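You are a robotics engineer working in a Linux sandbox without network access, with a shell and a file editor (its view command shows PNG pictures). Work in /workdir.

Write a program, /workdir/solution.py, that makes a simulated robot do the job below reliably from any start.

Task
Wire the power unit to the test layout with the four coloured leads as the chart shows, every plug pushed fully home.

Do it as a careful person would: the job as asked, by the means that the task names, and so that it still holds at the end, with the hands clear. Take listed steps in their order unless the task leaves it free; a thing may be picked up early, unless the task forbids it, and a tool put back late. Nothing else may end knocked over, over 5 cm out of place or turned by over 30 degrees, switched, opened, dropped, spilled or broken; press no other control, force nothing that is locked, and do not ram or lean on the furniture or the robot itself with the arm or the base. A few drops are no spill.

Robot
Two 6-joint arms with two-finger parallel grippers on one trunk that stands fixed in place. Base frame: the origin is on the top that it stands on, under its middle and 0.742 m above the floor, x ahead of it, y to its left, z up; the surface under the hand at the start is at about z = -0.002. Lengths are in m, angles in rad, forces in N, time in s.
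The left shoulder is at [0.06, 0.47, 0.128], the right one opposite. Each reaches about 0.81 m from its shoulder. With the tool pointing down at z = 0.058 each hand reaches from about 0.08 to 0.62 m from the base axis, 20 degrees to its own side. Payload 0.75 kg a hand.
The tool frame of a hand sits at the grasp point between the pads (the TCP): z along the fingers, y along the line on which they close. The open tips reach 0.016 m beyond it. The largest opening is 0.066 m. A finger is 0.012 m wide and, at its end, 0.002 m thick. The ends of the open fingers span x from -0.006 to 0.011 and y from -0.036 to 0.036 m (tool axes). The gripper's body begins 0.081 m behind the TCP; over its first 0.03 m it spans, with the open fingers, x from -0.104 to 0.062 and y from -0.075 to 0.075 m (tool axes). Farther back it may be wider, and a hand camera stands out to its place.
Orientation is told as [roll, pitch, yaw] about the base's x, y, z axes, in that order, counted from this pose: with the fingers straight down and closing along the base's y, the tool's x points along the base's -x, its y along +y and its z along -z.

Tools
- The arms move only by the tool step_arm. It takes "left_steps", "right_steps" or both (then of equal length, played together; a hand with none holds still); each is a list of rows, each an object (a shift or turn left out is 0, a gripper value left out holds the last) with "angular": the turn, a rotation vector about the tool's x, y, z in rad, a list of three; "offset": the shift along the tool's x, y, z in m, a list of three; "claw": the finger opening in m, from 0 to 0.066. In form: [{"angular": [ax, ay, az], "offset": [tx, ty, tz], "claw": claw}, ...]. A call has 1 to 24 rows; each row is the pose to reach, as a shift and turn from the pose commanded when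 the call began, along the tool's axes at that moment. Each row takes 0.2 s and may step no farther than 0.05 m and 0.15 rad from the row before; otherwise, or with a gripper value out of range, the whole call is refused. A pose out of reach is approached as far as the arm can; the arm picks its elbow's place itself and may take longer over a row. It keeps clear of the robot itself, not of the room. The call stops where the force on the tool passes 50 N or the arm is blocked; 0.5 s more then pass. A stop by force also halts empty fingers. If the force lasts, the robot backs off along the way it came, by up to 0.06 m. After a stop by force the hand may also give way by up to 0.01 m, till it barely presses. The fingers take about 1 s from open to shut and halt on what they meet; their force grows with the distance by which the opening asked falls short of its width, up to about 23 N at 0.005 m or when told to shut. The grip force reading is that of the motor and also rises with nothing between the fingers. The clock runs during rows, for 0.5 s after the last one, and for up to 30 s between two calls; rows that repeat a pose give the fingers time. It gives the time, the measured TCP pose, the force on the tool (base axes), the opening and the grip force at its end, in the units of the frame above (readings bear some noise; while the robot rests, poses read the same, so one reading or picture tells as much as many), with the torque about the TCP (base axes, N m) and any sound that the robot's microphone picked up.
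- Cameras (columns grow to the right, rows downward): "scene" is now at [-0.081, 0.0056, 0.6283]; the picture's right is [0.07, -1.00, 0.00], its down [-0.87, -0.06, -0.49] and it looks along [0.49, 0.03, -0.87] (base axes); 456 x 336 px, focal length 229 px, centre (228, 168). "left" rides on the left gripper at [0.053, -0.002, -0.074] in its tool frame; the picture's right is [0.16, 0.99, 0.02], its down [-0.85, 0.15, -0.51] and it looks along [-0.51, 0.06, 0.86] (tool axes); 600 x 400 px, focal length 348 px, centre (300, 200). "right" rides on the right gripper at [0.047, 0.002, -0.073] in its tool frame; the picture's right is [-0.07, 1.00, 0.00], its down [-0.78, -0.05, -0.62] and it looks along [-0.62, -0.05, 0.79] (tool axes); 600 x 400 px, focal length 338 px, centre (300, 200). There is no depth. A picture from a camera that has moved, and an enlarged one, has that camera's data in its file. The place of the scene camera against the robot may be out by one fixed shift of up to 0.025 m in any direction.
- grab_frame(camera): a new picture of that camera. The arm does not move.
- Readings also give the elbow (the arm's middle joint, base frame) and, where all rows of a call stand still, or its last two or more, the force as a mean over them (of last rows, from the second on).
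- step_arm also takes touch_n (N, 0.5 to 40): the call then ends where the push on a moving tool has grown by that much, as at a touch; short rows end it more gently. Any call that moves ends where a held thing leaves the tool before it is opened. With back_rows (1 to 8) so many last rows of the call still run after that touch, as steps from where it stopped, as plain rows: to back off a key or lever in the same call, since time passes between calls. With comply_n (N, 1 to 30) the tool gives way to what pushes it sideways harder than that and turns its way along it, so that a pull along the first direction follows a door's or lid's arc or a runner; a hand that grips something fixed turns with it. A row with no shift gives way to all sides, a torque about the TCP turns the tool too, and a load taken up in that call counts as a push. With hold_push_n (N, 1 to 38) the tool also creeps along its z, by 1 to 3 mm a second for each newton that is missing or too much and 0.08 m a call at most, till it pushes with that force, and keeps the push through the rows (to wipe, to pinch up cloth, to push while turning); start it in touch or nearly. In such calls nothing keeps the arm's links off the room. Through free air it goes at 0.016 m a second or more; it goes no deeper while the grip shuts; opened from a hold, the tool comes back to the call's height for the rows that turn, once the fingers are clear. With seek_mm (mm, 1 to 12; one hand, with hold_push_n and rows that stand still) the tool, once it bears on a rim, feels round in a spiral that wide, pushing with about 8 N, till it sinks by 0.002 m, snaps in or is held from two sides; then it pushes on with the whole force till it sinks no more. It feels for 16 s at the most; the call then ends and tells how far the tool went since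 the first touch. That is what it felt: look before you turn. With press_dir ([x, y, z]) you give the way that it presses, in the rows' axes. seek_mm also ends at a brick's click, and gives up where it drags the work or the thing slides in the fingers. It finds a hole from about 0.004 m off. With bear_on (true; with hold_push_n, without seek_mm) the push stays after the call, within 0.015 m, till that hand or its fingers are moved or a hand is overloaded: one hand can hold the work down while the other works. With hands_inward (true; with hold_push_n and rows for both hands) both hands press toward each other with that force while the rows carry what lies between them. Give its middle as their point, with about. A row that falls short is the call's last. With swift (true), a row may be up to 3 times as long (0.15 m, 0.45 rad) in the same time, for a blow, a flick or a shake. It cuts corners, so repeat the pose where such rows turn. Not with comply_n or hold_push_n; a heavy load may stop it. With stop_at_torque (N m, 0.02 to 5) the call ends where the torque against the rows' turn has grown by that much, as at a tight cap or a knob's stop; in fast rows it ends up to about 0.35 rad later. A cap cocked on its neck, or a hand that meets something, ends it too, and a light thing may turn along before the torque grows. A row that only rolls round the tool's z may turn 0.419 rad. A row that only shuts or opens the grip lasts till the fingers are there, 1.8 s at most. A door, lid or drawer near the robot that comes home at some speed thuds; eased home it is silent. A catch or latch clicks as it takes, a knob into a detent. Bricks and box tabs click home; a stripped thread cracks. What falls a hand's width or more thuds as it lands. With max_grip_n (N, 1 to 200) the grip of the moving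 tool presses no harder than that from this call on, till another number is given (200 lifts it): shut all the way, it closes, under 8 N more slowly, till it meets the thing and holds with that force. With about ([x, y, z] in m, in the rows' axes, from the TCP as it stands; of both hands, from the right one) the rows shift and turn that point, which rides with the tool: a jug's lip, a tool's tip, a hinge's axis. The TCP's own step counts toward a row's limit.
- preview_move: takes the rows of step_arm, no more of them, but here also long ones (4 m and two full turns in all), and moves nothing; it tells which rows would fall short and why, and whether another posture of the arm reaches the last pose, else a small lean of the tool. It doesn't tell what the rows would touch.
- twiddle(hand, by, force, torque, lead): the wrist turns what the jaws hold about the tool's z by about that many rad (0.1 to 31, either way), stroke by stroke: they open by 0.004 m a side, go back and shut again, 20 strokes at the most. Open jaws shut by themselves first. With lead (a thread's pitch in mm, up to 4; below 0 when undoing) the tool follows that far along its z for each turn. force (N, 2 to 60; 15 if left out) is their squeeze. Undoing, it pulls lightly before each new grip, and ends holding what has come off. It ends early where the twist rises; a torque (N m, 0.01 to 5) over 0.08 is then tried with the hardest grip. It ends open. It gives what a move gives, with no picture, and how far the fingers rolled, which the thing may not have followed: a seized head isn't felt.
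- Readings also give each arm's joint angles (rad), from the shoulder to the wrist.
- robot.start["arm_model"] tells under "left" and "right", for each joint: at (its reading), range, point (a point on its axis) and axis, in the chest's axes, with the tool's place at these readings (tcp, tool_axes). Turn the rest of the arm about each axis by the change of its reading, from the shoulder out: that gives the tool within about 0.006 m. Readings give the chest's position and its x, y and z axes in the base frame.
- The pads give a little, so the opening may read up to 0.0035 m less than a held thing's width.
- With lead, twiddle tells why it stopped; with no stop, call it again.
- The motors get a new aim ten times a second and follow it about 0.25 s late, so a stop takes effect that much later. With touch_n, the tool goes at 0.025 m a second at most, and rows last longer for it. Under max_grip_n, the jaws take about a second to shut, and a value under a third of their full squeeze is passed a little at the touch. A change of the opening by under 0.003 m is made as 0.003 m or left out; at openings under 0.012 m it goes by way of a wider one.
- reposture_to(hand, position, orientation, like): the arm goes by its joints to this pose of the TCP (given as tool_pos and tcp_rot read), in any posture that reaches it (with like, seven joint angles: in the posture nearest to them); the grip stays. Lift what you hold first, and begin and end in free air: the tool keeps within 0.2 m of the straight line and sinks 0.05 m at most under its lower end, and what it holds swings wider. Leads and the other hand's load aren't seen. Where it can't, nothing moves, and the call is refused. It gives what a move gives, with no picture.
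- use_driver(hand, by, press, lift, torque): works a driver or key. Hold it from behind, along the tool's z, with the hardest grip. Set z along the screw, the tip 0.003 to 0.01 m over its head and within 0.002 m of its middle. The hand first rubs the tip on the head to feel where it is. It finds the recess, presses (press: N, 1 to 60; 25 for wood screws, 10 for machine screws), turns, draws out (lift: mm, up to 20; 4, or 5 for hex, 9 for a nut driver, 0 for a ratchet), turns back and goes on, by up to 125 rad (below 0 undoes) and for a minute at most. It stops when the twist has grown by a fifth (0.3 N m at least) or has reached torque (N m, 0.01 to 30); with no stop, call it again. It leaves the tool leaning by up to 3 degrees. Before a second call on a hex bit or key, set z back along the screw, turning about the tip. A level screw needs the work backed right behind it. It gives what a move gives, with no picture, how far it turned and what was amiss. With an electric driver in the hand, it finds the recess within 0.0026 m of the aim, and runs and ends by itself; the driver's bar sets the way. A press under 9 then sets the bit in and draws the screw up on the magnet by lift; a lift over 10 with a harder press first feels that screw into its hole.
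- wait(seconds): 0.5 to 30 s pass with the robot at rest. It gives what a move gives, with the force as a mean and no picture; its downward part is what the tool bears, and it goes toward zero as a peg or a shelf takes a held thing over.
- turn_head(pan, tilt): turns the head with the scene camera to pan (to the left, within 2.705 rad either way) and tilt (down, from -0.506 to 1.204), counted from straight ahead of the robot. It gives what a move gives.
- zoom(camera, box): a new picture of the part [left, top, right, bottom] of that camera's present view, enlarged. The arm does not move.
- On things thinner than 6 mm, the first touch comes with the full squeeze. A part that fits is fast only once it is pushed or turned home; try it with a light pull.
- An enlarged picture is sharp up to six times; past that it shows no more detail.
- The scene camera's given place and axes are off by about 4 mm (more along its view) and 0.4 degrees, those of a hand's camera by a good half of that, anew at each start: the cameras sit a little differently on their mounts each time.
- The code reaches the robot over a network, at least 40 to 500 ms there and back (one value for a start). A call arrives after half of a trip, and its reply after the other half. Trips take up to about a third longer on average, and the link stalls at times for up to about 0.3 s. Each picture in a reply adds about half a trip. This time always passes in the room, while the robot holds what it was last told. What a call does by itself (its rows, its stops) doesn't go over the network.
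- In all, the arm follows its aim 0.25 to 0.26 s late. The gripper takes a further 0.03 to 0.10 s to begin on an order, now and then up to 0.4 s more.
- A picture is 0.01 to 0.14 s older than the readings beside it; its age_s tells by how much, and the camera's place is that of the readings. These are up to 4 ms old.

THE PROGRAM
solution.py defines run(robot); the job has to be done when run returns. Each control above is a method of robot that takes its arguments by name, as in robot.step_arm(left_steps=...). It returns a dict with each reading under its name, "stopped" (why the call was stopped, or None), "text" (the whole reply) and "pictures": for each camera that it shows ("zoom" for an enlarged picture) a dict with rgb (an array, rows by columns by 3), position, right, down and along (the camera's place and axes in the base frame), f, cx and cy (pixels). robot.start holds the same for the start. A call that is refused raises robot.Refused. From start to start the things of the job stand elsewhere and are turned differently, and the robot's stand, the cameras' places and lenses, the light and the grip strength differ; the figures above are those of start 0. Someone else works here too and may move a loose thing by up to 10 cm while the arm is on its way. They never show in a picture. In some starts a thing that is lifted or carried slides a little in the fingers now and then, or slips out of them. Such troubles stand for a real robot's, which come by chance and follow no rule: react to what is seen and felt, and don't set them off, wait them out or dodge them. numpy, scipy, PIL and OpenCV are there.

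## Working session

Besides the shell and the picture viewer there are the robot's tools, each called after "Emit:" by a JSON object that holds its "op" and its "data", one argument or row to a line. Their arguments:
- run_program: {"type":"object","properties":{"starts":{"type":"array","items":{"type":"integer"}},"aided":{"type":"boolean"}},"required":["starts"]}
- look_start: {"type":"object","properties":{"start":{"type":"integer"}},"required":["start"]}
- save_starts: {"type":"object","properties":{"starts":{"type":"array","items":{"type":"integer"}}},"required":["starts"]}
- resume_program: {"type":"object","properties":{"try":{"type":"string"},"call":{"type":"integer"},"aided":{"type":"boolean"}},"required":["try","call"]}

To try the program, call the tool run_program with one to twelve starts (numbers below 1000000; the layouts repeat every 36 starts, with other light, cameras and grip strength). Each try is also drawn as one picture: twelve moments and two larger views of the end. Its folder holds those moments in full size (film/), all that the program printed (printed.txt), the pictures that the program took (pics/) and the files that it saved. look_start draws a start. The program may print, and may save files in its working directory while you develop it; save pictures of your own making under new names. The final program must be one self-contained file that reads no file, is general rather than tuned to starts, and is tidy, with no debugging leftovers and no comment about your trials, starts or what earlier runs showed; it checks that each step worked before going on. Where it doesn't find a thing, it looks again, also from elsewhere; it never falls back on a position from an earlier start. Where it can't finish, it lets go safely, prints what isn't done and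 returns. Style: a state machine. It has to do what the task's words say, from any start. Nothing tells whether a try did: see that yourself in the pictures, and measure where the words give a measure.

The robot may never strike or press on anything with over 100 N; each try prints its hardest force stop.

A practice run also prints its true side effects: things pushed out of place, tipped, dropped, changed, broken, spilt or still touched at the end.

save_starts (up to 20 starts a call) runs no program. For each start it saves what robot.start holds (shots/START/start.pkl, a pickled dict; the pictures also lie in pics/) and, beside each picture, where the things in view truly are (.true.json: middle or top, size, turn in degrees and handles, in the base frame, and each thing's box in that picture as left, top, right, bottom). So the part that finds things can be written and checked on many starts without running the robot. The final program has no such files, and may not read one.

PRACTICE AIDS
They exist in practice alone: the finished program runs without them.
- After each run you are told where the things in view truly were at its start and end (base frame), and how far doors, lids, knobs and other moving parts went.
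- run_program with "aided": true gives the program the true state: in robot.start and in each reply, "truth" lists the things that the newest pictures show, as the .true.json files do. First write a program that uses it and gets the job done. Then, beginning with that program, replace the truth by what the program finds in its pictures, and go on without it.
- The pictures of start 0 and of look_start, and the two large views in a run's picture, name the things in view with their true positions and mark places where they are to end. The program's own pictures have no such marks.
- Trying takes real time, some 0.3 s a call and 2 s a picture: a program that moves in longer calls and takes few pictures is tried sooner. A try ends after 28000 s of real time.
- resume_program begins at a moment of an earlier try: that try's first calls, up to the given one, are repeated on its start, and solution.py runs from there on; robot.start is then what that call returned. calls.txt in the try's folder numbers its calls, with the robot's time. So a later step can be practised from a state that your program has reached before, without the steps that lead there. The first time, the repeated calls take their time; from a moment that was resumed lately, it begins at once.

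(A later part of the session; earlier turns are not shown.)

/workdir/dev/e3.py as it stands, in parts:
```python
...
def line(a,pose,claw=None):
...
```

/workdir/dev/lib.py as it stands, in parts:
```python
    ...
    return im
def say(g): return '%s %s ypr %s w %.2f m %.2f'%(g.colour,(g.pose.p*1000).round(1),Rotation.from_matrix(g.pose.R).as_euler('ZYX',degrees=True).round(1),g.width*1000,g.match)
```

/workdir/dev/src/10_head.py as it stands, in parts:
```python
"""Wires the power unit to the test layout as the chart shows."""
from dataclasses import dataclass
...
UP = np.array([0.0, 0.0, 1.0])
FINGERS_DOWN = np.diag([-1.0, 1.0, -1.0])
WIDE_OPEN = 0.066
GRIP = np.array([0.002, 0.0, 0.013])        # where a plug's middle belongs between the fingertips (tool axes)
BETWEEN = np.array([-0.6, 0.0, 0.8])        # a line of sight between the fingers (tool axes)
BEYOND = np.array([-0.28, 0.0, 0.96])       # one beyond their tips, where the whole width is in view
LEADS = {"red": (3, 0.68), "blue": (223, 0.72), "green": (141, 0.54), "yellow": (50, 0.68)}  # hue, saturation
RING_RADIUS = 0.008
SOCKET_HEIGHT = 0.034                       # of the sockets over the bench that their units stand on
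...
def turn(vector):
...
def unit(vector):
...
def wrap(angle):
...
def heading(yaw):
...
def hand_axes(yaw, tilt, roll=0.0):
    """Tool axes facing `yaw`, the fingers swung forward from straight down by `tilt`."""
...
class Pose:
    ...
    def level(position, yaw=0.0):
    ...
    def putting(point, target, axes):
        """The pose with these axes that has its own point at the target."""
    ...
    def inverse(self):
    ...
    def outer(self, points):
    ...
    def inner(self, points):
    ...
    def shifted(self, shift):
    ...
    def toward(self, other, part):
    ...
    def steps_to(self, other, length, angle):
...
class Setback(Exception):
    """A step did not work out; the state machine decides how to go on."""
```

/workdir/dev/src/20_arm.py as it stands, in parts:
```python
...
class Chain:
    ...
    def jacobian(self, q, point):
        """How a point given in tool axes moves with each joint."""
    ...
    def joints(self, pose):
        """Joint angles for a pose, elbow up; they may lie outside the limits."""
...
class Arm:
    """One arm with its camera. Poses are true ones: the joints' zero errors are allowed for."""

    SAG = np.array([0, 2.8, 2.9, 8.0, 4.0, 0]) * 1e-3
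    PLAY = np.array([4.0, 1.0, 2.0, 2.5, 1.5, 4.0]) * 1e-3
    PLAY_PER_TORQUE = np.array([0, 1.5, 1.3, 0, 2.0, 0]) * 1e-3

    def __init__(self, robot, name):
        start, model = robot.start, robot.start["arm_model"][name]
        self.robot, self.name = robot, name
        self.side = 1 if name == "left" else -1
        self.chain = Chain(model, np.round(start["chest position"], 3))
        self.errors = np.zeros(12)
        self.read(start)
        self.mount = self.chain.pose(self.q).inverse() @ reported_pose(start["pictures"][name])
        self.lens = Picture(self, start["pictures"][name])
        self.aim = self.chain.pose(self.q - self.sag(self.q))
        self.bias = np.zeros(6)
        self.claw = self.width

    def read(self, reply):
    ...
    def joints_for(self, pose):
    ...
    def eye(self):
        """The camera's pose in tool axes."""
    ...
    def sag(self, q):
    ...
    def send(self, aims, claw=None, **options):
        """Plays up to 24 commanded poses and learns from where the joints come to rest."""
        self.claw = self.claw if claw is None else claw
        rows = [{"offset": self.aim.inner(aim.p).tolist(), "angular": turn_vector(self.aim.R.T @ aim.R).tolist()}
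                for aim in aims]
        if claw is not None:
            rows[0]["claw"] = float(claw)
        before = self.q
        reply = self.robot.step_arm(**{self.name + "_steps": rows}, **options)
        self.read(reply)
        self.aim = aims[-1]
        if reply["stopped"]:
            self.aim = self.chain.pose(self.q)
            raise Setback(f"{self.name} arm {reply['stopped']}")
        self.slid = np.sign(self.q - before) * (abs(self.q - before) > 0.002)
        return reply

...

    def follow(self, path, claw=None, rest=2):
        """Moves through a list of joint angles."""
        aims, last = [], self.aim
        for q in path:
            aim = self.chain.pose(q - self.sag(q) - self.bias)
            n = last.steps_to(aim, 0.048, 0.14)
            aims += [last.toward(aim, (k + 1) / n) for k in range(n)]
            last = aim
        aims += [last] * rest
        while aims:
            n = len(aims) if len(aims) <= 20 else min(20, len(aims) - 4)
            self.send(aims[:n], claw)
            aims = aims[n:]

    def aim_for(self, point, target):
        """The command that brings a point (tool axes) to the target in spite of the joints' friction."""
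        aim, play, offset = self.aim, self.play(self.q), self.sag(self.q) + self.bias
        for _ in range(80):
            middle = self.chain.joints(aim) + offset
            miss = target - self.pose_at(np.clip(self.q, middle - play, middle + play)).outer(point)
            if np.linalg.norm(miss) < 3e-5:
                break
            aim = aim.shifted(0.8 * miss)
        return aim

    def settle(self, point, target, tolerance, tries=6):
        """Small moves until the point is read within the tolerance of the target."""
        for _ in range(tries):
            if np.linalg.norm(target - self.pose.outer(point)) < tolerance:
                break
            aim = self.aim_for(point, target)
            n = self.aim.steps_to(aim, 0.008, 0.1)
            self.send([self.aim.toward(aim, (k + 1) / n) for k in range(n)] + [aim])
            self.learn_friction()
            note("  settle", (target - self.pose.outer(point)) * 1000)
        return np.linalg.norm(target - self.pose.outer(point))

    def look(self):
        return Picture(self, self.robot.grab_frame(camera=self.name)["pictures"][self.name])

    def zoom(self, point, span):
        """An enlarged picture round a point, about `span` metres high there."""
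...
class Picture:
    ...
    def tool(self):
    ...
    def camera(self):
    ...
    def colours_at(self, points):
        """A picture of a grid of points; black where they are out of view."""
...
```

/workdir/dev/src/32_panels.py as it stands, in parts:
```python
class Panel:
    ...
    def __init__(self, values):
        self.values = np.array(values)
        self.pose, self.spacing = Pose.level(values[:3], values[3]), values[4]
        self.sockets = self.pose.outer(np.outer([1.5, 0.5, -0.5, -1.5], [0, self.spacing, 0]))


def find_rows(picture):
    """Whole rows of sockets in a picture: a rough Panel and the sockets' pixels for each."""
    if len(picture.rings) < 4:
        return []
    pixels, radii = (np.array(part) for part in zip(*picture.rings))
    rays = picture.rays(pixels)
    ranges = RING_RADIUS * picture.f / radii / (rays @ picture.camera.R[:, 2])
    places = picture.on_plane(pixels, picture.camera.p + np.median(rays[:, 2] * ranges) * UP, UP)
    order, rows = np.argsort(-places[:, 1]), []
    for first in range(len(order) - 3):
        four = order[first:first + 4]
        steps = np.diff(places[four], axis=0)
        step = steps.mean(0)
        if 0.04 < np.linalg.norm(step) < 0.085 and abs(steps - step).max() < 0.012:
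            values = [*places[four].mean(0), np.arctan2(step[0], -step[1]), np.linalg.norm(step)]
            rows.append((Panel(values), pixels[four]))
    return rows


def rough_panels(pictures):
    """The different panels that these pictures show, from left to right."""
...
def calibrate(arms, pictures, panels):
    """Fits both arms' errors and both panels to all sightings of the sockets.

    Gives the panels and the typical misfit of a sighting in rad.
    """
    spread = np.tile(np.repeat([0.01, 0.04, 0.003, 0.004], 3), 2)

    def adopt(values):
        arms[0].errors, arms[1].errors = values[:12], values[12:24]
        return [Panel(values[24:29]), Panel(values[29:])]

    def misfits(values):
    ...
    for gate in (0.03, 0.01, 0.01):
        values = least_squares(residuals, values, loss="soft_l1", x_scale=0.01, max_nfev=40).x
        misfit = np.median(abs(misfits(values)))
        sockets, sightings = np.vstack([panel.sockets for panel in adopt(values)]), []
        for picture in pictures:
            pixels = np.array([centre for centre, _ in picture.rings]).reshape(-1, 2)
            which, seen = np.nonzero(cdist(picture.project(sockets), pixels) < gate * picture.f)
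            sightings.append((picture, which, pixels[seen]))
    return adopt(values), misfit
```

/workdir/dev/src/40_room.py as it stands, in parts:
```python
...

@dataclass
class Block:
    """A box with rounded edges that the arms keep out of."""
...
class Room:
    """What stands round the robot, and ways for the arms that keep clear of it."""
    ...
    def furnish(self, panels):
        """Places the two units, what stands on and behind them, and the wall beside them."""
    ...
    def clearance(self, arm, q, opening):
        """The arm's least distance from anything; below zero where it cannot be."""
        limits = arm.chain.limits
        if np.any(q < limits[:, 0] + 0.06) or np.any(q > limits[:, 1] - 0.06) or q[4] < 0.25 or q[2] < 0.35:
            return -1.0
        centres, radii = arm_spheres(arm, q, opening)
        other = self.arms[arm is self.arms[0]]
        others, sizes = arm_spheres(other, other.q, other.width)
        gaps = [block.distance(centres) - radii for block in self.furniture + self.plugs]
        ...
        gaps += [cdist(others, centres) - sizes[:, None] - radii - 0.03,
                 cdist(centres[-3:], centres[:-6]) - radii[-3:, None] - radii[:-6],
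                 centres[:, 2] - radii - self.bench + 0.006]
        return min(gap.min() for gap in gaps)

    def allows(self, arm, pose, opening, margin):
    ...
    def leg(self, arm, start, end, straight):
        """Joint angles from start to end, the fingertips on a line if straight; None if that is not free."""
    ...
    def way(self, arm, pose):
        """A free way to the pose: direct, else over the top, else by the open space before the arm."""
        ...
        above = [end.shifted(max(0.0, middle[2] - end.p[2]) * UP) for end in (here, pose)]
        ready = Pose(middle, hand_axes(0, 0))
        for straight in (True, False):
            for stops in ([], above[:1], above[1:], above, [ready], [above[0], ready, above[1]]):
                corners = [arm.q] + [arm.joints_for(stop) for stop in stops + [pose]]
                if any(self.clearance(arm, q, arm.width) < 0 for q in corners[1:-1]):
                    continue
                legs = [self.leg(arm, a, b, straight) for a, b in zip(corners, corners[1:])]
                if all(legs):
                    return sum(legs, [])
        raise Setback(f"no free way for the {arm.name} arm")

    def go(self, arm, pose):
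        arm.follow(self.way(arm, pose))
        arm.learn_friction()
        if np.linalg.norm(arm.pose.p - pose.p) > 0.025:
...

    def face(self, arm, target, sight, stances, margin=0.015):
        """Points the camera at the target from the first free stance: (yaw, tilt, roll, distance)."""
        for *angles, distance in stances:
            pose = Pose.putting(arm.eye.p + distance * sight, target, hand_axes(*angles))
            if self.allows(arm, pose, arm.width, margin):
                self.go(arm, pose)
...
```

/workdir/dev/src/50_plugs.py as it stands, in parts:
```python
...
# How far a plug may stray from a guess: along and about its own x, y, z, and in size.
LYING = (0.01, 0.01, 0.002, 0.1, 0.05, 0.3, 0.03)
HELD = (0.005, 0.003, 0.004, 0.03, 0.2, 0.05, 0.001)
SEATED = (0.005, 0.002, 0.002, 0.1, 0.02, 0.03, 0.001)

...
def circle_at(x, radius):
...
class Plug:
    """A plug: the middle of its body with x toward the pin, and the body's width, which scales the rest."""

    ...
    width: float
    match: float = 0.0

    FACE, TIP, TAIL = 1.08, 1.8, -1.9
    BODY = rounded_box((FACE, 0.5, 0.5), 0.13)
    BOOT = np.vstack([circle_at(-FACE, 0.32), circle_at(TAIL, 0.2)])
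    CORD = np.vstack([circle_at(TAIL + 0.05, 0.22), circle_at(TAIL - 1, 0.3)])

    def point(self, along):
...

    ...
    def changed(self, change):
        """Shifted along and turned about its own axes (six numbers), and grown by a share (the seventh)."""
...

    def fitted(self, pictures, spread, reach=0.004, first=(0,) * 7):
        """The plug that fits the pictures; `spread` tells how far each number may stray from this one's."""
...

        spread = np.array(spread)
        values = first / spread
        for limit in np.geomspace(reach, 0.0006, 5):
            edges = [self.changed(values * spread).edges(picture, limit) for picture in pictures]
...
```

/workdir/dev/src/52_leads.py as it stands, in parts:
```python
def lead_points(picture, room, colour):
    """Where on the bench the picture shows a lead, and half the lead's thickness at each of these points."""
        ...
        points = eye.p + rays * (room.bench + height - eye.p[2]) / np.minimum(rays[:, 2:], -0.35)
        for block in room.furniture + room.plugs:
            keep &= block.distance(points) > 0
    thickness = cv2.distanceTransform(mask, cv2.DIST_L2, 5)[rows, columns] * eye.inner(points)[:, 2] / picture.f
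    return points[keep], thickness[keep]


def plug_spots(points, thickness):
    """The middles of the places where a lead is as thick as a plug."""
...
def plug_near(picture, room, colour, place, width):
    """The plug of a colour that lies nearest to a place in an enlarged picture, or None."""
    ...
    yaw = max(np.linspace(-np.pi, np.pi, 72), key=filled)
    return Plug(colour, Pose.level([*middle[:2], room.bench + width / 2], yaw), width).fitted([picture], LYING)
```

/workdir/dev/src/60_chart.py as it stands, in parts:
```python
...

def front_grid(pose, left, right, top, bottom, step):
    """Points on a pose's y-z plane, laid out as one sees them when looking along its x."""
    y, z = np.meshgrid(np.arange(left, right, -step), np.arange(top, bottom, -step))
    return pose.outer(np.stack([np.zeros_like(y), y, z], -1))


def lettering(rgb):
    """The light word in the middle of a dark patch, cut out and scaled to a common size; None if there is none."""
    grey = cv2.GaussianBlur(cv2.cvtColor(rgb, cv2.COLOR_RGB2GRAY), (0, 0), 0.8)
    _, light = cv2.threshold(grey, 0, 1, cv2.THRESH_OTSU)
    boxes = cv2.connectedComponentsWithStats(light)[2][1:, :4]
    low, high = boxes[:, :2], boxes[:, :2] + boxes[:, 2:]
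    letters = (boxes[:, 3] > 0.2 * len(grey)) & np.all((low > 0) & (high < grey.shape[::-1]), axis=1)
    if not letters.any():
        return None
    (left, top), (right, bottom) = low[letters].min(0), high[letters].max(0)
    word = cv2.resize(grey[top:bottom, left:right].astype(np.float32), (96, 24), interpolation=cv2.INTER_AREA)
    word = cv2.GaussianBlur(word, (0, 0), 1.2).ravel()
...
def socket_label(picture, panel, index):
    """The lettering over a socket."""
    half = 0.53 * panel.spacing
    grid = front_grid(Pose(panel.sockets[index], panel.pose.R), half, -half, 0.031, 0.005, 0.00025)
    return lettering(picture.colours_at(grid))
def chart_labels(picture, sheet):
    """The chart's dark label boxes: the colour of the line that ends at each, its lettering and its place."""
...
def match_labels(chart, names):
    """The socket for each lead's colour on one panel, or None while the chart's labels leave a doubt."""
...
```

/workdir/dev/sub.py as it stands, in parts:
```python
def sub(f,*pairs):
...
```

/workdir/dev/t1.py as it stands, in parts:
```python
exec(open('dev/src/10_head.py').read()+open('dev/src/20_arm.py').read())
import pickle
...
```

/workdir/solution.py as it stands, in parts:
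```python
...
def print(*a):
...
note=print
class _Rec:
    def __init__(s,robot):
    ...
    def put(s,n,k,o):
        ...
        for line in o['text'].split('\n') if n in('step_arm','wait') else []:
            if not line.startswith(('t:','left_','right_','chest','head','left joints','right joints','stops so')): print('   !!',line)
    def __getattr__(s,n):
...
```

View /workdir/tmp/m.png

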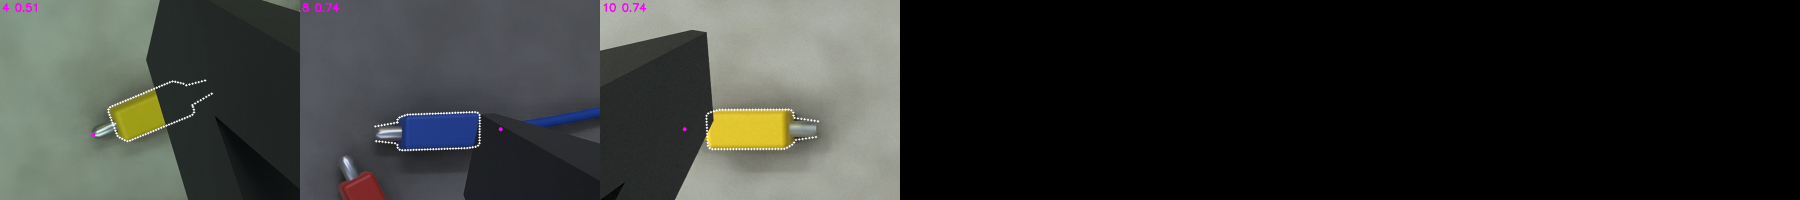

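```bash
cd /workdir/dev; python3 - <<'EOF'
from sub import sub
sub('src/50_plugs.py',("1.08, 1.8, -1.9","1.075, 1.775, -1.9"),("0.5, 0.5), 0.13)","0.5, 0.5), 0.165)"),("-FACE, 0.32), circle_at(TAIL, 0.2)","-FACE, 0.335), circle_at(TAIL, 0.205)"),
(", first=(0,) * 7):","):"),("        spread = np.array(spread)\n        values = first / spread\n","        values = np.zeros(7)\n"),
("    match: float = 0.0\n","    match: float = 0.0          # the share of its outline that the pictures bear out\n    beside: np.ndarray = None   # points of the leads that lie round it\n"),
("SEATED = (0.005, 0.002, 0.002, 0.1, 0.02, 0.03, 0.001)","SEATED = (0.005, 0.002, 0.0002, 0.1, 0.03, 0.03, 0.001)"),
("LYING = (0.01, 0.01, 0.002, 0.1, 0.05, 0.3, 0.03)","LYING = (0.01, 0.01, 0.003, 0.1, 0.05, 0.3, 0.03)"))
sub('src/52_leads.py',("room.furniture + room.plugs","room.furniture + room.plugs + room.stands"),
("    thickness = cv2.distanceTransform(mask, cv2.DIST_L2, 5)[rows, columns] * eye.inner(points)[:, 2] / picture.f\n    return points[keep], thickness[keep]",
 "    inside = cv2.distanceTransform(mask, cv2.DIST_L2, 5)[rows, columns] - 0.7\n    return points[keep], (inside * eye.inner(points)[:, 2] / picture.f)[keep]"),
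("    return Plug(colour, Pose.level([*middle[:2], room.bench + width / 2], yaw), width).fitted([picture], LYING)\n",
"""    plug = Plug(colour, Pose.level([*middle[:2], room.bench + width / 2], yaw), width).fitted([picture], LYING)
    others = [lead_points(picture, room, other)[0] for other in LEADS if other != colour]
    plug.beside = thinned(np.vstack(others + [points[abs(plug.pose.inner(points)[:, 1]) > 0.013]]), 0.001)
    return plug
"""),
("def plug_spots(","def thinned(points, step):\n    return np.unique(np.round(points / step), axis=0) * step\n\n\ndef plug_spots("))
sub('src/40_room.py',("""        limits = arm.chain.limits
        if np.any(q < limits[:, 0] + 0.06) or np.any(q > limits[:, 1] - 0.06) or q[4] < 0.25 or q[2] < 0.35:
            return -1.0
""",""),("""                 centres[:, 2] - radii - self.bench + 0.006]
""","""                 centres[:, 2] - radii - self.bench + 0.008,
                 0.3 * (np.r_[q - arm.chain.limits[:, 0], arm.chain.limits[:, 1] - q, q[[2, 4]] - 0.25] - 0.04)]
"""),("The arm's least distance from anything; below zero where it cannot be.","The arm's least distance from anything, its joints' limits too; below zero where it cannot be."),
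("""        ready = Pose(middle, hand_axes(0, 0))
        for straight in (True, False):
            for stops in ([], above[:1], above[1:], above, [ready], [above[0], ready, above[1]]):
                corners = [arm.q] + [arm.joints_for(stop) for stop in stops + [pose]]
                if any(self.clearance(arm, q, arm.width) < 0 for q in corners[1:-1]):
                    continue
                legs = [self.leg(arm, a, b, straight) for a, b in zip(corners, corners[1:])]
                if all(legs):
                    return sum(legs, [])
        raise Setback(f"no free way for the {arm.name} arm")

    def go(self, arm, pose):
        arm.follow(self.way(arm, pose))
""","""        routes = [[], above[:1], above[1:], above]
        for shift in ([0, 0, 0], [0, -0.1 * arm.side, 0.05], [0.07, 0.1 * arm.side, 0.1]):
            ready = Pose(middle + shift, hand_axes(0, 0))
            routes += [[ready], [above[0], ready], [ready, above[1]], [above[0], ready, above[1]]]
        for straight, stops in product((True, False), routes):
            corners = [arm.q] + [arm.joints_for(stop) for stop in stops + [pose]]
            if all(self.clearance(arm, q, arm.width) > -0.003 for q in corners[1:]):
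                legs = [self.leg(arm, a, b, straight) for a, b in zip(corners, corners[1:])]
                if all(legs):
                    return sum(legs, [])
        return None

    def go(self, arm, pose):
        path = self.way(arm, pose)
        if path is None:
            raise Setback(f"no free way for the {arm.name} arm")
        arm.follow(path)
"""),("if self.allows(arm, pose, arm.width, margin):","if self.allows(arm, pose, arm.width, margin) and self.way(arm, pose):"),
("""        for *angles, distance in stances:
            pose = Pose.putting(arm.eye.p + distance * sight, target, hand_axes(*angles))
""","""        for stance in stances:
            pose = arm.viewpoint(target, sight, *stance)
"""))
sub('src/20_arm.py',('''    def look(self):''','''    def grip(self, opening):
        if abs(opening - self.width) > 0.003:
            self.send([self.aim] * 2, claw=opening)

    def press(self, point, direction, stages):
        """Pushes a point of the tool along a line, yielding each reply.

        A stage is a force, for which each joint is led by as much as it will give, and a further lead along the line.
        """
        aimed, start, q = self.chain.joints(self.aim), self.pose, self.q
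        give = self.GIVE * (self.chain.jacobian(q, point).T @ direction)
        for force, lead in stages:
            ahead = start.shifted(((self.pose.p - start.p) @ direction + lead) * direction)
            yield self.glide(self.chain.pose(aimed + self.joints_for(ahead) - q + force * give), rest=2)

    def relax(self):
        self.glide(self.chain.pose(self.q - self.sag(self.q) - self.bias))

    def viewpoint(self, target, sight, yaw, tilt, roll, distance):
        return Pose.putting(self.eye.p + distance * sight, target, hand_axes(yaw, tilt, roll))

    def look(self):'''),
('''            aim = self.aim_for(point, target)
            n = self.aim.steps_to(aim, 0.008, 0.1)
            self.send([self.aim.toward(aim, (k + 1) / n) for k in range(n)] + [aim])
''','''            self.glide(self.aim_for(point, target))
'''),
('''    def aim_for(self''','''    def glide(self, aim, rest=1):
        n = min(self.aim.steps_to(aim, 0.008, 0.05), 20)
        return self.send([self.aim.toward(aim, (k + 1) / n) for k in range(n)] + [aim] * rest)

    def aim_for(self'''),
("    PLAY = np","    GIVE = np.array([14, 3.5, 4.6, 14, 8, 27]) * 1e-3\n    PLAY = np"),
("        self.claw = self.claw if claw is None else claw\n",""),("        self.claw = self.width\n","        self.slid = np.zeros(6)\n        self.white = None\n"),
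("def follow(self, path, claw=None, rest=2):","def follow(self, path):"),("[last] * rest","[last] * 2"),("self.send(aims[:n], claw)","self.send(aims[:n])"),
('''            note("  settle", (target - self.pose.outer(point)) * 1000)\n''','''            note("     settle", ((target - self.pose.outer(point)) * 1000).round(1), self.force.round(0))\n'''),
("        return np.linalg.norm(target - self.pose.outer(point))\n",""))
sub('src/32_panels.py',("    return adopt(values), misfit\n","""    counts = [sum(len(which) for picture, which, _ in sightings if picture.arm is arm) for arm in arms]
    note("CAL", misfit, counts, values[24:])
    return adopt(values), misfit < 0.0008 and min(counts) >= 28
"""),("Gives the panels and the typical misfit of a sighting in rad.","Gives the panels, and whether enough sightings agree with the fit."),
("def find_rows(picture):",'''def front_grid(pose, left, right, top, bottom, step):
    """Points on a pose's y-z plane, laid out as one sees them when looking along its x."""
    y, z = np.meshgrid(np.arange(left, right, -step), np.arange(top, bottom, -step))
    return pose.outer(np.stack([np.zeros_like(y), y, z], -1))


def find_hole(picture, socket):
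    """The middle of the dark hole near a socket's expected pose, or None where something hides it."""
    grid = front_grid(socket, 0.011, -0.011, 0.011, -0.011, 0.0001)
    grey = cv2.cvtColor(picture.colours_at(grid), cv2.COLOR_RGB2GRAY)
    pattern = 255 * (np.hypot(*np.mgrid[-45:46, -45:46]) > 31).astype(np.uint8)
    _, score, _, (column, row) = cv2.minMaxLoc(cv2.matchTemplate(grey, pattern, cv2.TM_CCOEFF_NORMED))
    note("   hole", round(score, 2), (socket.inner(grid[row + 45, column + 45]) * 1000).round(1))
    return grid[row + 45, column + 45] if score > 0.6 else None


def find_rows(picture):'''),
("""[0, self.spacing, 0]))
""","""[0, self.spacing, 0]))

    def socket(self, index):
        return Pose(self.sockets[index], self.pose.R)
"""))
sub('src/60_chart.py',('''def front_grid(pose, left, right, top, bottom, step):
    """Points on a pose's y-z plane, laid out as one sees them when looking along its x."""
    y, z = np.meshgrid(np.arange(left, right, -step), np.arange(top, bottom, -step))
    return pose.outer(np.stack([np.zeros_like(y), y, z], -1))


''',''),("Pose(panel.sockets[index], panel.pose.R)","panel.socket(index)"))
EOF
cat > src/65_grasps.py <<'EOF'
# ---------------------------------------------------------------- grasps

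@dataclass
class Grasp:
    """A way to take a lying plug by its sides. One that is not fit for plugging in serves to lay it out better."""

    about: float
    tilt: float
    roll: float
    along: float
    opening: float

    @property
    def cost(self):
        fit = self.about == 0 and 0.25 < self.tilt < 0.6 and abs(self.roll) < 0.3
        return (3 * (not fit) + abs(self.tilt - 0.38 * fit) + 4 * abs(self.roll)
                + 200 * abs(self.along + 0.002) + 100 * (0.027 - self.opening))

    def pose(self, plug, height=0.0):
        yaw = plug.pose.yaw + self.about
        axes, up = hand_axes(yaw, self.tilt, self.roll), turn(self.roll * heading(yaw)) @ UP
        tips = np.array(list(product((-0.004, 0.008), (-self.opening / 2, self.opening / 2), [0.016])))
        sunk = max(0.0, 0.001 - plug.width / 2 - ((tips - GRIP) @ axes[2]).min())
        return Pose.putting(GRIP, plug.pose.outer([self.along, 0, 0]) + (height + sunk) * up, axes)

    def has_room(self, plug):
        x, y, _ = Pose.level(plug.pose.p, plug.pose.yaw).inner(plug.beside).T
        return np.sum((abs(x - self.along) < 0.0075) & (abs(y) < self.opening / 2 + 0.0035)) < 4


GRASPS = sorted((Grasp(*values) for values in product(
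    (0, np.pi), (0.38, 0.28, 0.52, 0.0, -0.25, -0.5), (0, 0.22, -0.22, 0.42, -0.42),
    (-0.002, -0.006, 0.002, 0.007), (0.027, 0.021))), key=lambda grasp: grasp.cost)


def best_grasp(room, arm, plug):
    for grasp in GRASPS:
        if grasp.has_room(plug) and all(room.allows(arm, grasp.pose(plug, height), grasp.opening, 0.005)
                                        for height in (0.0, LIFT)):
            return grasp
    return None


def cord_pinch(room, arm, cord, others, near):
    """A pose that pinches the cord where it lies free, as close to a place as can be; None if there is none."""
    spots = thinned(cord, 0.008)
    for spot in spots[np.argsort(np.linalg.norm(spots - near, axis=1))]:
        piece = cord[np.linalg.norm(cord - spot, axis=1) < 0.016]
        middle = piece.mean(0)
        if (len(piece) < 20 or np.linalg.norm(middle - near) < 0.04
                or cdist([middle], others).min(initial=1.0) < 0.018):
            continue
        direction = np.linalg.svd(piece - middle)[2][0]
        for tilt, about in product((0.0, 0.2, -0.2), (0, np.pi)):
            axes = hand_axes(np.arctan2(direction[1], direction[0]) + about, tilt)
            pose = Pose.putting(GRIP, np.r_[middle[:2], room.bench + 0.003], axes)
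            if all(room.allows(arm, pose.shifted(height * UP), 0.02, 0.005) for height in (0.0, LIFT)):
                return pose
    return None


EOF
cat > src/70_job.py <<'EOF'
# ---------------------------------------------------------------- the job

@dataclass(eq=False)
class Connection:
    """One end of a lead and the socket that the chart gives it."""

    colour: str
    unit: str
    arm: Arm
    socket: Pose
    seated: Plug = None
    attempts: int = 0


class Job:
    """The state machine. Each state is a method that does one step, checks it and returns the next state."""

    MOST_ROUNDS = 60

    def __init__(self, robot):
        self.robot = robot
        self.arms = [Arm(robot, "left"), Arm(robot, "right")]
        self.room = Room(self.arms)
        self.arm = self.arms[1]
        self.pictures, self.panels, self.calibrated, self.connections = [], [], False, []
        self.widths, self.face_error = [], {arm: 0.0 for arm in self.arms}
        self.loose, self.cords = [], {}
        self.task = self.plug = self.grasp = self.held = self.hole = self.pinch = None
        self.rounds = self.idle = self.misses = self.inspections = 0

    def run(self):
        state = self.begin_round
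        while state:
            try:
                note("==", state.__name__, self.arm.name, self.task and (self.task.colour, self.task.unit))
                state = state()
            except (Setback, self.robot.Refused) as trouble:
                print(f"{state.__name__}: {trouble}")
                state = self.begin_round if state == self.let_go else self.let_go

    # ---- helpers

    @property
    def width(self):
        return np.median(self.widths) if self.widths else 0.0125

    @property
    def open_connections(self):
        return [task for task in self.connections if not task.seated]

    def park(self, arm):
        rest = Pose(np.array([0.33, 0.34 * arm.side, 0.26]), hand_axes(0, -0.2))
        if np.linalg.norm(arm.pose.p - rest.p) > 0.04:
            self.room.go(arm, rest)

    def use(self, arm):
        """Clears the bench of the other arm and opens this one's fingers out of its camera's way."""
        self.park(self.arms[arm is self.arms[0]])
        self.arm = arm
        if not self.room.allows(arm, arm.pose, WIDE_OPEN, 0.003):
            self.park(arm)
        arm.grip(WIDE_OPEN)

    def mark(self, task, plug):
        task.seated = plug
        self.room.plugs = [Block(done.socket, (-0.04, 0, 0), (0, 0, 0), 0.012)
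                           for done in self.connections if done.seated]

    def in_hand(self):
        return Plug(self.task.colour, self.arm.pose @ self.held, self.width)

    def look_at_hand(self):
        """Measures anew how the plug sits in the fingers. Gives the picture, or None if it can't be told."""
        if not 0.6 * self.width < self.arm.width < self.width + 0.0015:
            raise Setback(f"the fingers do not hold the {self.task.colour} plug by its sides")
        guess = self.in_hand()
        picture = self.arm.zoom(guess.point(0.3), 0.064)
        plug = guess.fitted([picture], HELD, 0.003)
        if plug.match < 0.7:
            guesses = [guess.changed(np.array([x, 0, 0, 0, pitch, 0, 0]))
                       for x, pitch in product((0, 0.006, -0.006), (0, 0.35, -0.35))]
            plug = max((other.fitted([picture], HELD) for other in guesses), key=lambda fit: fit.match)
        note("   held", say(Plug(plug.colour, Pose(picture.tool.outer(GRIP), picture.tool.R @ FINGERS_DOWN).inverse() @ plug.pose, plug.width, plug.match)))
        if plug.match < 0.5:
            return None
        self.held = picture.tool.inverse() @ plug.pose
        return picture

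    def plugging_pose(self, tip):
        """The hand's pose with the held plug in line with its socket and the pin's tip at a place."""
        plug = Pose.putting([Plug.TIP * self.width, 0, 0], tip, self.task.socket.R)
        return plug @ self.held.inverse()

    def fit_to_plug_in(self):
        along, _, over = self.held.inner(GRIP)
        tilt = np.arctan2(self.held.R[2, 0], -self.held.R[0, 0])
        home = self.plugging_pose(self.task.socket.outer([(Plug.TIP - Plug.FACE) * self.width, 0, 0]))
        return (-0.0115 < along < 0.005 and over < 0.0045 and 0.15 < tilt < 0.7
                and self.room.allows(self.arm, home, self.arm.width, 0.001))

    def free_spots(self, start):
        """Free places on the bench for the task's plug: handy for its arm, near, and within its cord's reach."""
        others = np.vstack([cord for colour, cord in self.cords.items() if colour != self.task.colour])
        spots = np.array(list(product(np.arange(0.14, 0.33, 0.015), np.arange(-0.32, 0.4, 0.015),
                                      [self.room.bench + self.width / 2])))
        room = np.min([block.distance(spots) - 0.04 for block in self.room.furniture + self.room.stands]
                      + [cdist(spots, others).min(1, initial=1.0)], axis=0)
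        cost = (np.linalg.norm(spots - [0.25, 0.18 * self.task.arm.side, 0], axis=1)
                + 0.5 * np.linalg.norm(spots - start, axis=1) - 10 * np.minimum(room, 0.04))
        for done in self.connections:
            if done.seated and done.colour == self.task.colour:
                room[np.linalg.norm(spots - done.socket.p, axis=1) > 0.49] = 0
        return [spots[k] for k in np.argsort(cost) if room[k] > 0.01]

    def look_at_seat(self, task, reference):
        """The plug that an enlarged picture shows in the task's socket, and how far it stands out; None if none."""
        picture = task.arm.zoom(reference.pose.p, 0.064)
        plug = max((reference.changed(np.array([x, 0, 0, 0, 0, 0, 0])).fitted([picture], SEATED, 0.003)
                    for x in (0, -0.005)), key=lambda fit: fit.match)
        note("   seat", task.colour, (reference.pose.inner(plug.pose.p) * 1000).round(1), round(plug.match, 2))
        return (plug, -reference.pose.inner(plug.pose.p)[0]) if plug.match > 0.5 else (None, np.inf)

    # ---- states

    def begin_round(self):
        self.rounds += 1
        if self.rounds > (self.MOST_ROUNDS if self.connections else 8) or self.idle > 7:
            return self.finish
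        if len(self.panels) != 2:
            return self.find_units
        if not self.calibrated:
            return self.survey
        if not self.connections:
            return self.read_chart
        return self.scan_bench if self.open_connections else self.inspect

    def find_units(self):
        """Each hand looks along its half of the bench till it has seen a whole row of sockets."""
        self.pictures = []
        for known, (arm, middle) in enumerate(zip(self.arms, (0.27, -0.09))):
            self.use(arm)
            for x, aside in product((0.39, 0.33, 0.45), (0, -0.08, 0.08, -0.16, 0.16)):
                stances = [(yaw * arm.side, tilt, 0, 0.34) for tilt, yaw in product((0.55, 0.4), (0, 0.3, 0.6))]
                if self.room.face(arm, np.array([x, middle + aside, 0.03]), BEYOND, stances):
                    self.pictures.append(arm.look())
                    if len(rough_panels(self.pictures)) > known:
                        break
        self.panels = rough_panels(self.pictures)
        if len(self.panels) != 2:
            raise Setback("the two rows of sockets were not found")
        self.room.furnish(self.panels)
        return self.survey

    def survey(self):
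        """Looks at the sockets in widely different postures, which tells the arms' errors and the sockets' places."""
        for arm, own, other in zip(self.arms[::-1], self.panels[::-1], self.panels):
            self.use(arm)
            views = [arm.viewpoint(own.pose.p, sight, own.pose.yaw + yaw, slant - lean, roll, distance)
                     for (sight, lean), yaw, slant, roll, distance in product(
                         ((BETWEEN, 0.64), (BEYOND, 0.28)), (-0.8, -0.4, 0, 0.4, 0.8), (0.65, 0.85, 1.05),
                         (-0.3, 0, 0.3), (0.22, 0.29, 0.37))]
            across = [arm.viewpoint(other.pose.p, BEYOND, other.pose.yaw - yaw * arm.side, tilt, 0, 0.36)
                      for yaw, tilt in product((0.3, 0.6, 0.9), (0.4, 0.7))]
            for poses, count in ((views, 10), (across, 2)):
                for pose in self.room.varied(arm, poses, count, [p.q for p in self.pictures if p.arm is arm]):
                    if self.room.way(arm, pose):
                        self.room.go(arm, pose)
                        self.pictures.append(arm.look())
            bench = [picture.rgb[:60:3, ::3].reshape(-1, 3) for picture in self.pictures if picture.arm is arm]
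            arm.white = np.median(np.vstack(bench), axis=0)
        panels, self.calibrated = calibrate(self.arms, self.pictures, self.panels)
        if not self.calibrated:
            for arm in self.arms:
                arm.errors = np.zeros(12)
            raise Setback("the views of the sockets do not agree yet")
        self.panels = panels
        self.room.furnish(panels)
        keep(self)
        return self.read_chart

    def read_chart(self):
        """Follows each coloured line of the chart to its labels, and finds the sockets that bear the same labels."""
        between = (self.panels[0].sockets[-1] + self.panels[1].sockets[0]) / 2
        sheet = Pose(between + 0.2 * self.panels[0].pose.R[:, 0], self.panels[0].pose.R)
        connections = []
        for arm, panel, name in zip(self.arms, self.panels, ("power unit", "test layout")):
            self.use(arm)
            names, chart, sockets = [[] for _ in panel.sockets], [], None
            for aside, yaw, tilt in ((0.1, 0, 0.7), (0.02, 0.3, 0.55), (0.18, -0.3, 0.7), (0.1, 0.4, 0.4)):
                stances = [(panel.pose.yaw + (yaw + more) * arm.side, tilt - less, 0)
                           for less, more in product((0, 0.15, 0.3), (0, 0.25, -0.25, 0.5))]
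                if self.room.face(arm, panel.pose.p + 0.015 * UP, BEYOND, [(*s, 0.24) for s in stances]):
                    for index, words in enumerate(names):
                        word = socket_label(arm.zoom(panel.sockets[index] + 0.015 * UP, 0.06), panel, index)
                        words += [] if word is None else [word]
                target = sheet.outer([0, aside * arm.side - 0.04, 0.1])
                if self.room.face(arm, target, BETWEEN, [(*s, 0.42) for s in stances]):
                    chart += chart_labels(arm.zoom(target, 0.24), sheet)
                sockets = match_labels(chart, names)
                if sockets:
                    break
            else:
                raise Setback(f"the chart's labels for the {name} could not be read")
            connections += [Connection(colour, name, arm, panel.socket(index)) for colour, index in sockets.items()]
        self.connections = connections
        return self.begin_round

    def scan_bench(self):
        """Maps the loose plugs and the cords in one arm's reach, from other places each time."""
        stay = any(task.arm is self.arm for task in self.open_connections) and not self.idle
        self.use(self.arm if stay else self.arms[self.arm is self.arms[0]])
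        arm, shift = self.arm, 0.025 * heading(2.4 * self.rounds)
        wanted = {task.colour for task in self.open_connections if task.arm is arm or self.idle}
        self.loose, self.cords = [], {colour: np.zeros((0, 3)) for colour in LEADS}
        stances = [(yaw * arm.side, tilt, 0, distance)
                   for tilt, distance, yaw in product((-0.45, -0.25, 0), (0.33, 0.28), (0, 0.6, 1.2))]
        for x, y in ((0.3, 0.1), (0.3, 0.3), (0.3, 0.47), (0.14, 0.28), (0.13, 0.1)):
            if not self.room.face(arm, shift + [x, y * arm.side, self.room.bench], BETWEEN, stances):
                continue
            picture = arm.look()
            for colour in LEADS:
                points, thickness = lead_points(picture, self.room, colour)
                self.cords[colour] = thinned(np.vstack([self.cords[colour], points]), 0.002)
                for spot in plug_spots(points, thickness) if colour in wanted else []:
                    known = [plug for plug in self.loose
                             if plug.colour == colour and np.linalg.norm(plug.pose.p - spot) < 0.035]
                    if np.linalg.norm(spot - picture.camera.p) > 0.48 or any(plug.match > 0.9 for plug in known):
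                        continue
                    plug = plug_near(arm.zoom(spot, 0.07), self.room, colour, spot, self.width)
                    note("   spot", colour, spot.round(3), plug and say(plug))
                    if plug and plug.match > max([0.6] + [other.match for other in known]):
                        self.loose = [other for other in self.loose if other not in known] + [plug]
        return self.choose

    def choose(self):
        """Takes the plug nearest the units next, since the cords will cover that strip; else frees one by its cord."""
        arm, options = self.arm, []
        for task in self.open_connections:
            cord = self.cords[task.colour]
            if (task.arm is not arm and self.idle < 2) or not len(cord):
                continue
            plug = max((plug for plug in self.loose if plug.colour == task.colour),
                       key=lambda plug: plug.pose.p[1] * task.arm.side, default=None)
            grasp = best_grasp(self.room, arm, plug) if plug and task.attempts % 4 != 3 else None
            note("   option", task.colour, grasp)
            if plug or self.idle >= 2:
                place = plug.pose.p if plug else self.free_end(task)
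                rank = (task.attempts // 2 + 2 * (grasp is None), -task.socket.inner(place)[0])
                options.append((rank, task, plug, grasp, place))
        for _, self.task, self.plug, self.grasp, place in sorted(options, key=lambda option: option[0]):
            if not self.grasp:
                others = np.vstack([cord for colour, cord in self.cords.items() if colour != self.task.colour])
                self.pinch = cord_pinch(self.room, arm, self.cords[self.task.colour], others, place), place
            if self.grasp or self.pinch[0]:
                self.idle = 0
                self.task.attempts += 1
                return self.approach if self.grasp else self.drag_clear
        self.idle += 1
        return self.begin_round

    def free_end(self, task):
        """Where the cord leaves the view toward a plug that is hidden."""
        cord = self.cords[task.colour]
        return cord[np.argmax(cord[:, 1] * task.arm.side)]

    def approach(self):
        """Comes down over the plug in two stages; the two views tell its height and that it has stayed put."""
        arm, plug, pictures = self.arm, self.plug, []
        arm.grip(self.grasp.opening)
        for height in (LIFT, 0.028):
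            self.room.go(arm, self.grasp.pose(plug, height))
            pictures.append(arm.zoom(plug.pose.p, 0.066))
            seen = plug_near(pictures[-1], self.room, plug.colour, plug.pose.p, self.width)
            note("   seen", seen and say(seen))
            if not seen or seen.match < 0.6 or not self.grasp.has_room(seen) or seen.pose.steps_to(plug.pose, 0.015, 0.4) > 1:
                raise Setback(f"the {plug.colour} plug does not lie as it did")
            plug = seen
        self.plug = plug.fitted(pictures, LYING)
        note("   both", say(self.plug), "bench", round(self.room.bench, 4))
        if self.plug.match < 0.55:
            raise Setback(f"the two views of the {plug.colour} plug disagree")
        if self.plug.match > 0.85:
            self.widths.append(self.plug.width)
        return self.pick_up

    def pick_up(self):
        arm = self.arm
        for height, tries in ((0.015, 3), (0.0, 1)):
            arm.settle(GRIP, self.grasp.pose(self.plug, height).outer(GRIP), 0.001, tries)
        arm.grip(0.0)
        note("   shut", arm.width, arm.force)
        grasp = self.grasp
        square = Pose.putting([grasp.along, 0, 0], GRIP, hand_axes(grasp.about, grasp.tilt).T)
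        self.held, self.misses = square, 0
        if not 0.6 * self.width < arm.width < self.width + 0.0015:
            raise Setback(f"the fingers did not close on the {self.task.colour} plug")
        self.room.go(arm, grasp.pose(self.plug, LIFT))
        return self.line_up if self.look_at_hand() and self.fit_to_plug_in() else self.lay_down

    def lay_down(self):
        """Lays the held plug in a free place, turned so that it can be taken well."""
        arm = self.arm
        for spot, yaw in product(self.free_spots(self.in_hand().pose.p), (1.0, 1.4, 0.6)):
            pose = Pose.level(spot + 0.002 * UP, yaw * self.task.arm.side) @ self.held.inverse()
            if all(self.room.allows(arm, pose.shifted(height * UP), 0.024, 0.006) for height in (0, LIFT)):
                note("   lay at", spot, yaw)
                self.room.go(arm, pose.shifted(LIFT * UP))
                self.room.go(arm, pose.shifted(0.015 * UP))
                arm.settle(GRIP, pose.outer(GRIP), 0.001, 1)
                break
        return self.let_go

    def drag_clear(self):
        """Pinches the cord and draws the plug that trails on it to a free place."""
        arm, (pinch, place) = self.arm, self.pinch
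        trail = np.linalg.norm(pinch.outer(GRIP) - place)
        goals = (Pose.putting(GRIP, spot + trail * unit(spot - place) + 0.025 * UP, pinch.R)
                 for spot in self.free_spots(place) if np.linalg.norm(spot - place) > 0.05)
        goal = next((pose for pose in goals if self.room.allows(arm, pose, 0.024, 0.01)), None)
        if goal is None:
            raise Setback(f"no free place to draw the {self.task.colour} lead to")
        note("   drag", pinch.p, goal.p)
        arm.grip(0.02)
        for height in (LIFT, 0.02):
            self.room.go(arm, pinch.shifted(height * UP))
        arm.settle(GRIP, pinch.outer(GRIP), 0.001, 1)
        arm.grip(0.0)
        note("   shut", arm.width, arm.force)
        if not 0.0008 < arm.width < 0.006:
            raise Setback(f"the fingers did not close on the {self.task.colour} cord")
        self.room.go(arm, pinch.shifted(0.03 * UP))
        self.room.go(arm, goal)
        return self.let_go

    def line_up(self):
        """Holds the plug just before its socket and measures both in one picture."""
        arm, socket = self.arm, self.task.socket
        face = socket.shifted(self.face_error[arm] * socket.R[:, 0])
        if not self.misses:
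            self.room.go(arm, self.plugging_pose(face.outer([-0.03, 0, 0.04])))
        for _ in range(3):
            expected = self.held
            self.room.go(arm, self.plugging_pose(face.outer([-0.014, 0, 0])))
            picture = self.look_at_hand()
            if not picture or not self.fit_to_plug_in():
                break
            hole = find_hole(picture, face)
            if expected.steps_to(self.held, 0.004, 0.05) == 1:
                self.hole = face if hole is None else Pose(hole, socket.R)
                return self.push_home
        self.room.go(arm, arm.pose.shifted(socket.R @ [-0.02, 0, 0.04]))
        return self.lay_down

    def push_home(self):
        """Sets the pin in the hole and pushes ever harder till the plug snaps in."""
        arm, hole, pin = self.arm, self.hole, (Plug.TIP - Plug.FACE) * self.width
        tip = self.held.outer([Plug.TIP * self.width, 0, 0])
        searching = ((0, 0), (0, 0), (0, 0.0018), (0, -0.0018))
        for gap, tries in ((0.007, 1), (0.003, 3)):
            arm.settle(tip, hole.outer([-gap, *searching[self.misses]]), 0.0007, tries)
        stages = [(force, 0.003) for force in (0, 2, 4, 6, 8, 10, 12)] + [(12, lead) for lead in np.arange(6, 25, 3) / 1000]
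        went_in = False
        for (force, _), reply in zip(stages, arm.press(tip, hole.R[:, 0], stages)):
            depth = hole.inner(arm.pose.outer(tip))[0]
            note("     push", force, (hole.inner(arm.pose.outer(tip)) * 1000).round(1), (arm.force @ hole.R).round(0), reply.get("heard"))
            if went_in or (force >= 10 and depth < 0.0007):
                break
            went_in = "snap" in str(reply.get("heard")) or depth > pin + 0.001
        arm.relax()
        if self.look_at_hand():
            depth = hole.inner(self.in_hand().point(Plug.TIP))[0]
            note("   PUSHED", self.misses, went_in, (hole.inner(self.in_hand().point(Plug.FACE)) * 1000).round(1), round(self.face_error[arm] * 1000, 1))
            if depth > pin - (0.003 if went_in else 0.0012):
                self.face_error[arm] += depth - pin
                return self.release
            if abs(depth) < 0.002:
                self.face_error[arm] += depth
        self.misses += 1
        arm.settle(tip, arm.pose.outer(tip) - (0.012 + max(depth, 0)) * hole.R[:, 0], 0.003, 2)
        if self.misses < len(searching):
            return self.line_up
        self.room.go(arm, arm.pose.shifted(hole.R @ [-0.02, 0, 0.04]))
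        return self.lay_down

    def release(self):
        """Lets go, lifts the hand off and checks that the plug has stayed home."""
        arm, seated = self.arm, self.in_hand()
        arm.grip(0.026)
        arm.settle(GRIP, arm.pose.outer(GRIP) + self.hole.R @ [-0.002, 0, 0.02], 0.002, 1)
        self.room.go(arm, arm.pose.shifted(self.hole.R @ [-0.015, 0, 0.035]))
        self.mark(self.task, seated)
        _, out = self.look_at_seat(self.task, seated)
        if out > 0.0025:
            self.mark(self.task, None)
            raise Setback(f"the {self.task.colour} plug did not stay in the {self.task.unit}")
        return self.begin_round

    def let_go(self):
        """Sets down whatever the hand holds and lifts it clear."""
        arm = self.arm
        arm.relax()
        grip = arm.pose.outer(GRIP)
        at_socket = any(np.linalg.norm(task.socket.p - grip) < 0.028 for task in self.connections)
        if 0.0008 < arm.width < 0.018 and not at_socket:
            for drop in np.arange(grip[2] - self.room.bench - 0.012, 0.005, -0.01):
                if self.room.way(arm, arm.pose.shifted(-drop * UP)):
                    self.room.go(arm, arm.pose.shifted(-drop * UP))
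                    break
        if arm.width < 0.018:
            arm.grip(0.024)
        rise = self.room.bench + LIFT - arm.pose.outer(GRIP)[2]
        if rise > 0.01:
            arm.settle(GRIP, arm.pose.outer(GRIP) + rise * UP, 0.005, 1)
        return self.begin_round

    def inspect(self):
        """Looks at every socket once more; a plug that is not home there is done again."""
        self.inspections += 1
        for task in sorted(self.connections, key=lambda task: (task.arm is not self.arm, task.socket.p[1])):
            self.use(task.arm)
            for yaw, tilt in ((0, 0.1), (0.5, 0.3), (-0.5, 0.3)):
                stances = [(task.socket.yaw + yaw + more * task.arm.side, tilt, 0, 0.19) for more in (0, 0.3, 0.6)]
                if (self.room.face(task.arm, task.seated.pose.p, BEYOND, stances, 0.008)
                        and self.look_at_seat(task, task.seated)[1] < 0.0025):
                    break
            else:
                self.mark(task, None)
        return self.begin_round if self.open_connections and self.inspections < 4 else self.finish

    def finish(self):
        for arm in (self.arm, self.arms[self.arm is self.arms[0]]):
            try:
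                arm.grip(max(arm.width, 0.024))
                self.park(arm)
            except (Setback, self.robot.Refused) as trouble:
                print(f"parking: {trouble}")
        if not self.connections:
            print("Not done: the sockets or the chart could not be made out, so no lead is plugged in.")
        for task in self.open_connections:
            print(f"Not done: the {task.colour} lead is not plugged into the {task.unit}.")
        if self.connections and not self.open_connections:
            print("All four leads are wired as the chart shows.")
        return None


def run(robot):
    Job(robot).run()
EOF
python3 - <<'EOF'
from sub import sub
sub('src/10_head.py',("RING_RADIUS =","LIFT = 0.065                                # how high plugs are carried\nRING_RADIUS ="))
sub('src/50_plugs.py',("@dataclass\nclass Plug","@dataclass(eq=False)\nclass Plug"))
sub('src/40_room.py',("    def face(self,",'''    def varied(self, arm, poses, count, known):
        """So many of the free poses, as unlike each other and the known postures as can be, in a short tour."""
        free = [(pose, arm.joints_for(pose)) for pose in poses if self.allows(arm, pose, arm.width, 0.025)]
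        chosen, tour, last = [], [], arm.q
        while free and len(chosen) < count:
            apart = cdist([q for _, q in free], [arm.q] + known + [q for _, q in chosen]).min(1)
            chosen.append(free.pop(apart.argmax()))
        while chosen:
            pose, last = chosen.pop(cdist([last], [q for _, q in chosen]).argmin())
            tour.append(pose)
        return tour

    def face(self,'''))
sub('wrap.txt',("class _Rec:","""def say(g): return '%s %s ypr %s w %.2f m %.2f'%(g.colour,(g.pose.p*1000).round(1),Rotation.from_matrix(g.pose.R).as_euler('ZYX',degrees=True).round(1),g.width*1000,g.match)
def keep(j): _pickle.dump(({a.name:a.errors for a in j.arms},[p.values for p in j.panels]),open('cal.pkl','wb'))
class _Rec:"""),("'stops so'","'stops so','heard: snap'"))
EOF
cat > build.sh <<'EOF'
cd /workdir; cat dev/src/*.py dev/wrap.txt > solution.py; python3 -m py_compile solution.py
EOF
sh build.sh
```

```text
(no output)
```

Emit:
{"op": "run_program", "data": {
  "starts": [9,0]
}}

```text
start 9: the program ran to its end; ended at 2017 s after 1442 calls; force stops 0; side effects: none; picture: runs/013_start9/film.png
truly, at the start (base frame, m): red lead middle [0.263, 0.01, 0.0]; red plug middle [0.284, 0.273, 0.004], turned 96.0 degrees; red plug middle [0.245, -0.278, 0.004], turned 121.0 degrees; blue lead middle [0.102, 0.001, 0.0]; blue plug middle [0.176, 0.248, 0.004], turned 112.0 degrees; blue plug middle [0.126, -0.282, 0.004], turned 68.0 degrees; green lead middle [0.333, 0.109, 0.0]; green plug middle [0.348, 0.392, 0.004], turned 115.0 degrees; green plug middle [0.327, -0.169, 0.004], turned 111.0 degrees; yellow lead middle [0.215, 0.097, 0.0]; yellow plug middle [0.23, 0.389, 0.004], turned 100.0 degrees; yellow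 plug middle [0.188, -0.185, 0.004], turned 55.0 degrees; test layout chart middle [0.621, 0.06, 0.132], turned -92.0 degrees
truly, at the end (base frame, m): red lead middle [0.304, 0.059, 0.002]; red plug middle [0.267, -0.142, 0.004], turned 140.0 degrees; blue lead middle [0.151, 0.081, 0.004]; blue plug middle [0.176, 0.248, 0.004], turned 174.0 degrees; blue plug middle [0.383, 0.006, 0.03], turned -119.0 degrees; green lead middle [0.16, -0.125, 0.0]; green plug middle [0.23, -0.217, 0.004], turned -116.0 degrees; yellow lead middle [0.32, -0.025, 0.005]; yellow plug middle [0.284, -0.109, 0.007], turned -5.0 degrees; yellow model paint pot middle [0.625, -0.341, 0.023], turned 3.0 degrees; grey model paint pot middle [0.628, -0.241, 0.023], turned 93.0 degrees; blue model paint pot middle [0.656, -0.298, 0.023], turned 40.0 degrees; brown model paint pot middle [0.649, -0.42, 0.023], turned -81.0 degrees; test layout chart middle [0.621, 0.06, 0.132], turned -92.0 degrees

start 0: the program ran to its end; ended at 991 s after 652 calls; force stops 0; side effects: none; picture: runs/013_start0/film.png
truly, at the start (base frame, m): red lead middle [0.217, -0.02, 0.002]; red plug middle [0.284, 0.25, 0.004], turned 62.0 degrees; red plug middle [0.215, -0.308, 0.004], turned 143.0 degrees; blue lead middle [0.238, 0.021, 0.0]; blue plug middle [0.168, 0.286, 0.004], turned 49.0 degrees; blue plug middle [0.288, -0.24, 0.004], turned 51.0 degrees; green lead middle [0.327, 0.135, 0.0]; green plug middle [0.307, 0.435, 0.004], turned -4.0 degrees; green plug middle [0.35, -0.165, 0.004], turned -175.0 degrees; yellow lead middle [0.21, 0.074, 0.001]; yellow plug middle [0.213, 0.37, 0.004], turned 47.0 degrees; yellow plug middle [0.16, -0.216, 0.004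], turned 119.0 degrees; test layout chart middle [0.59, 0.073, 0.125], turned -86.0 degrees
truly, at the end (base frame, m): red lead middle [0.254, 0.1, 0.012]; red plug middle [0.331, 0.347, 0.031], turned -136.0 degrees; red plug middle [0.36, -0.128, 0.032], turned -65.0 degrees; blue lead middle [0.263, 0.114, 0.015]; blue plug middle [0.335, 0.294, 0.032], turned -86.0 degrees; blue plug middle [0.352, 0.007, 0.032], turned -154.0 degrees; green lead middle [0.253, 0.016, 0.008]; green plug middle [0.338, 0.241, 0.031], turned -104.0 degrees; green plug middle [0.365, -0.195, 0.032], turned -42.0 degrees; yellow lead middle [0.227, 0.086, 0.01]; yellow plug middle [0.341, 0.187, 0.032], turned -72.0 degrees; yellow plug middle [0.356, -0.06, 0.032], turned -69.0 degrees; yellow model paint pot middle [0.618, -0.346, 0.02], turned -57.0 degrees; grey model paint pot middle [0.606, -0.219, 0.02], turned 86.0 degrees; brown model paint pot middle [0.647, -0.399, 0.02], turned -91.0 degrees; blue model paint pot middle [0.676, -0.319, 0.02], turned 20.0 degrees
```

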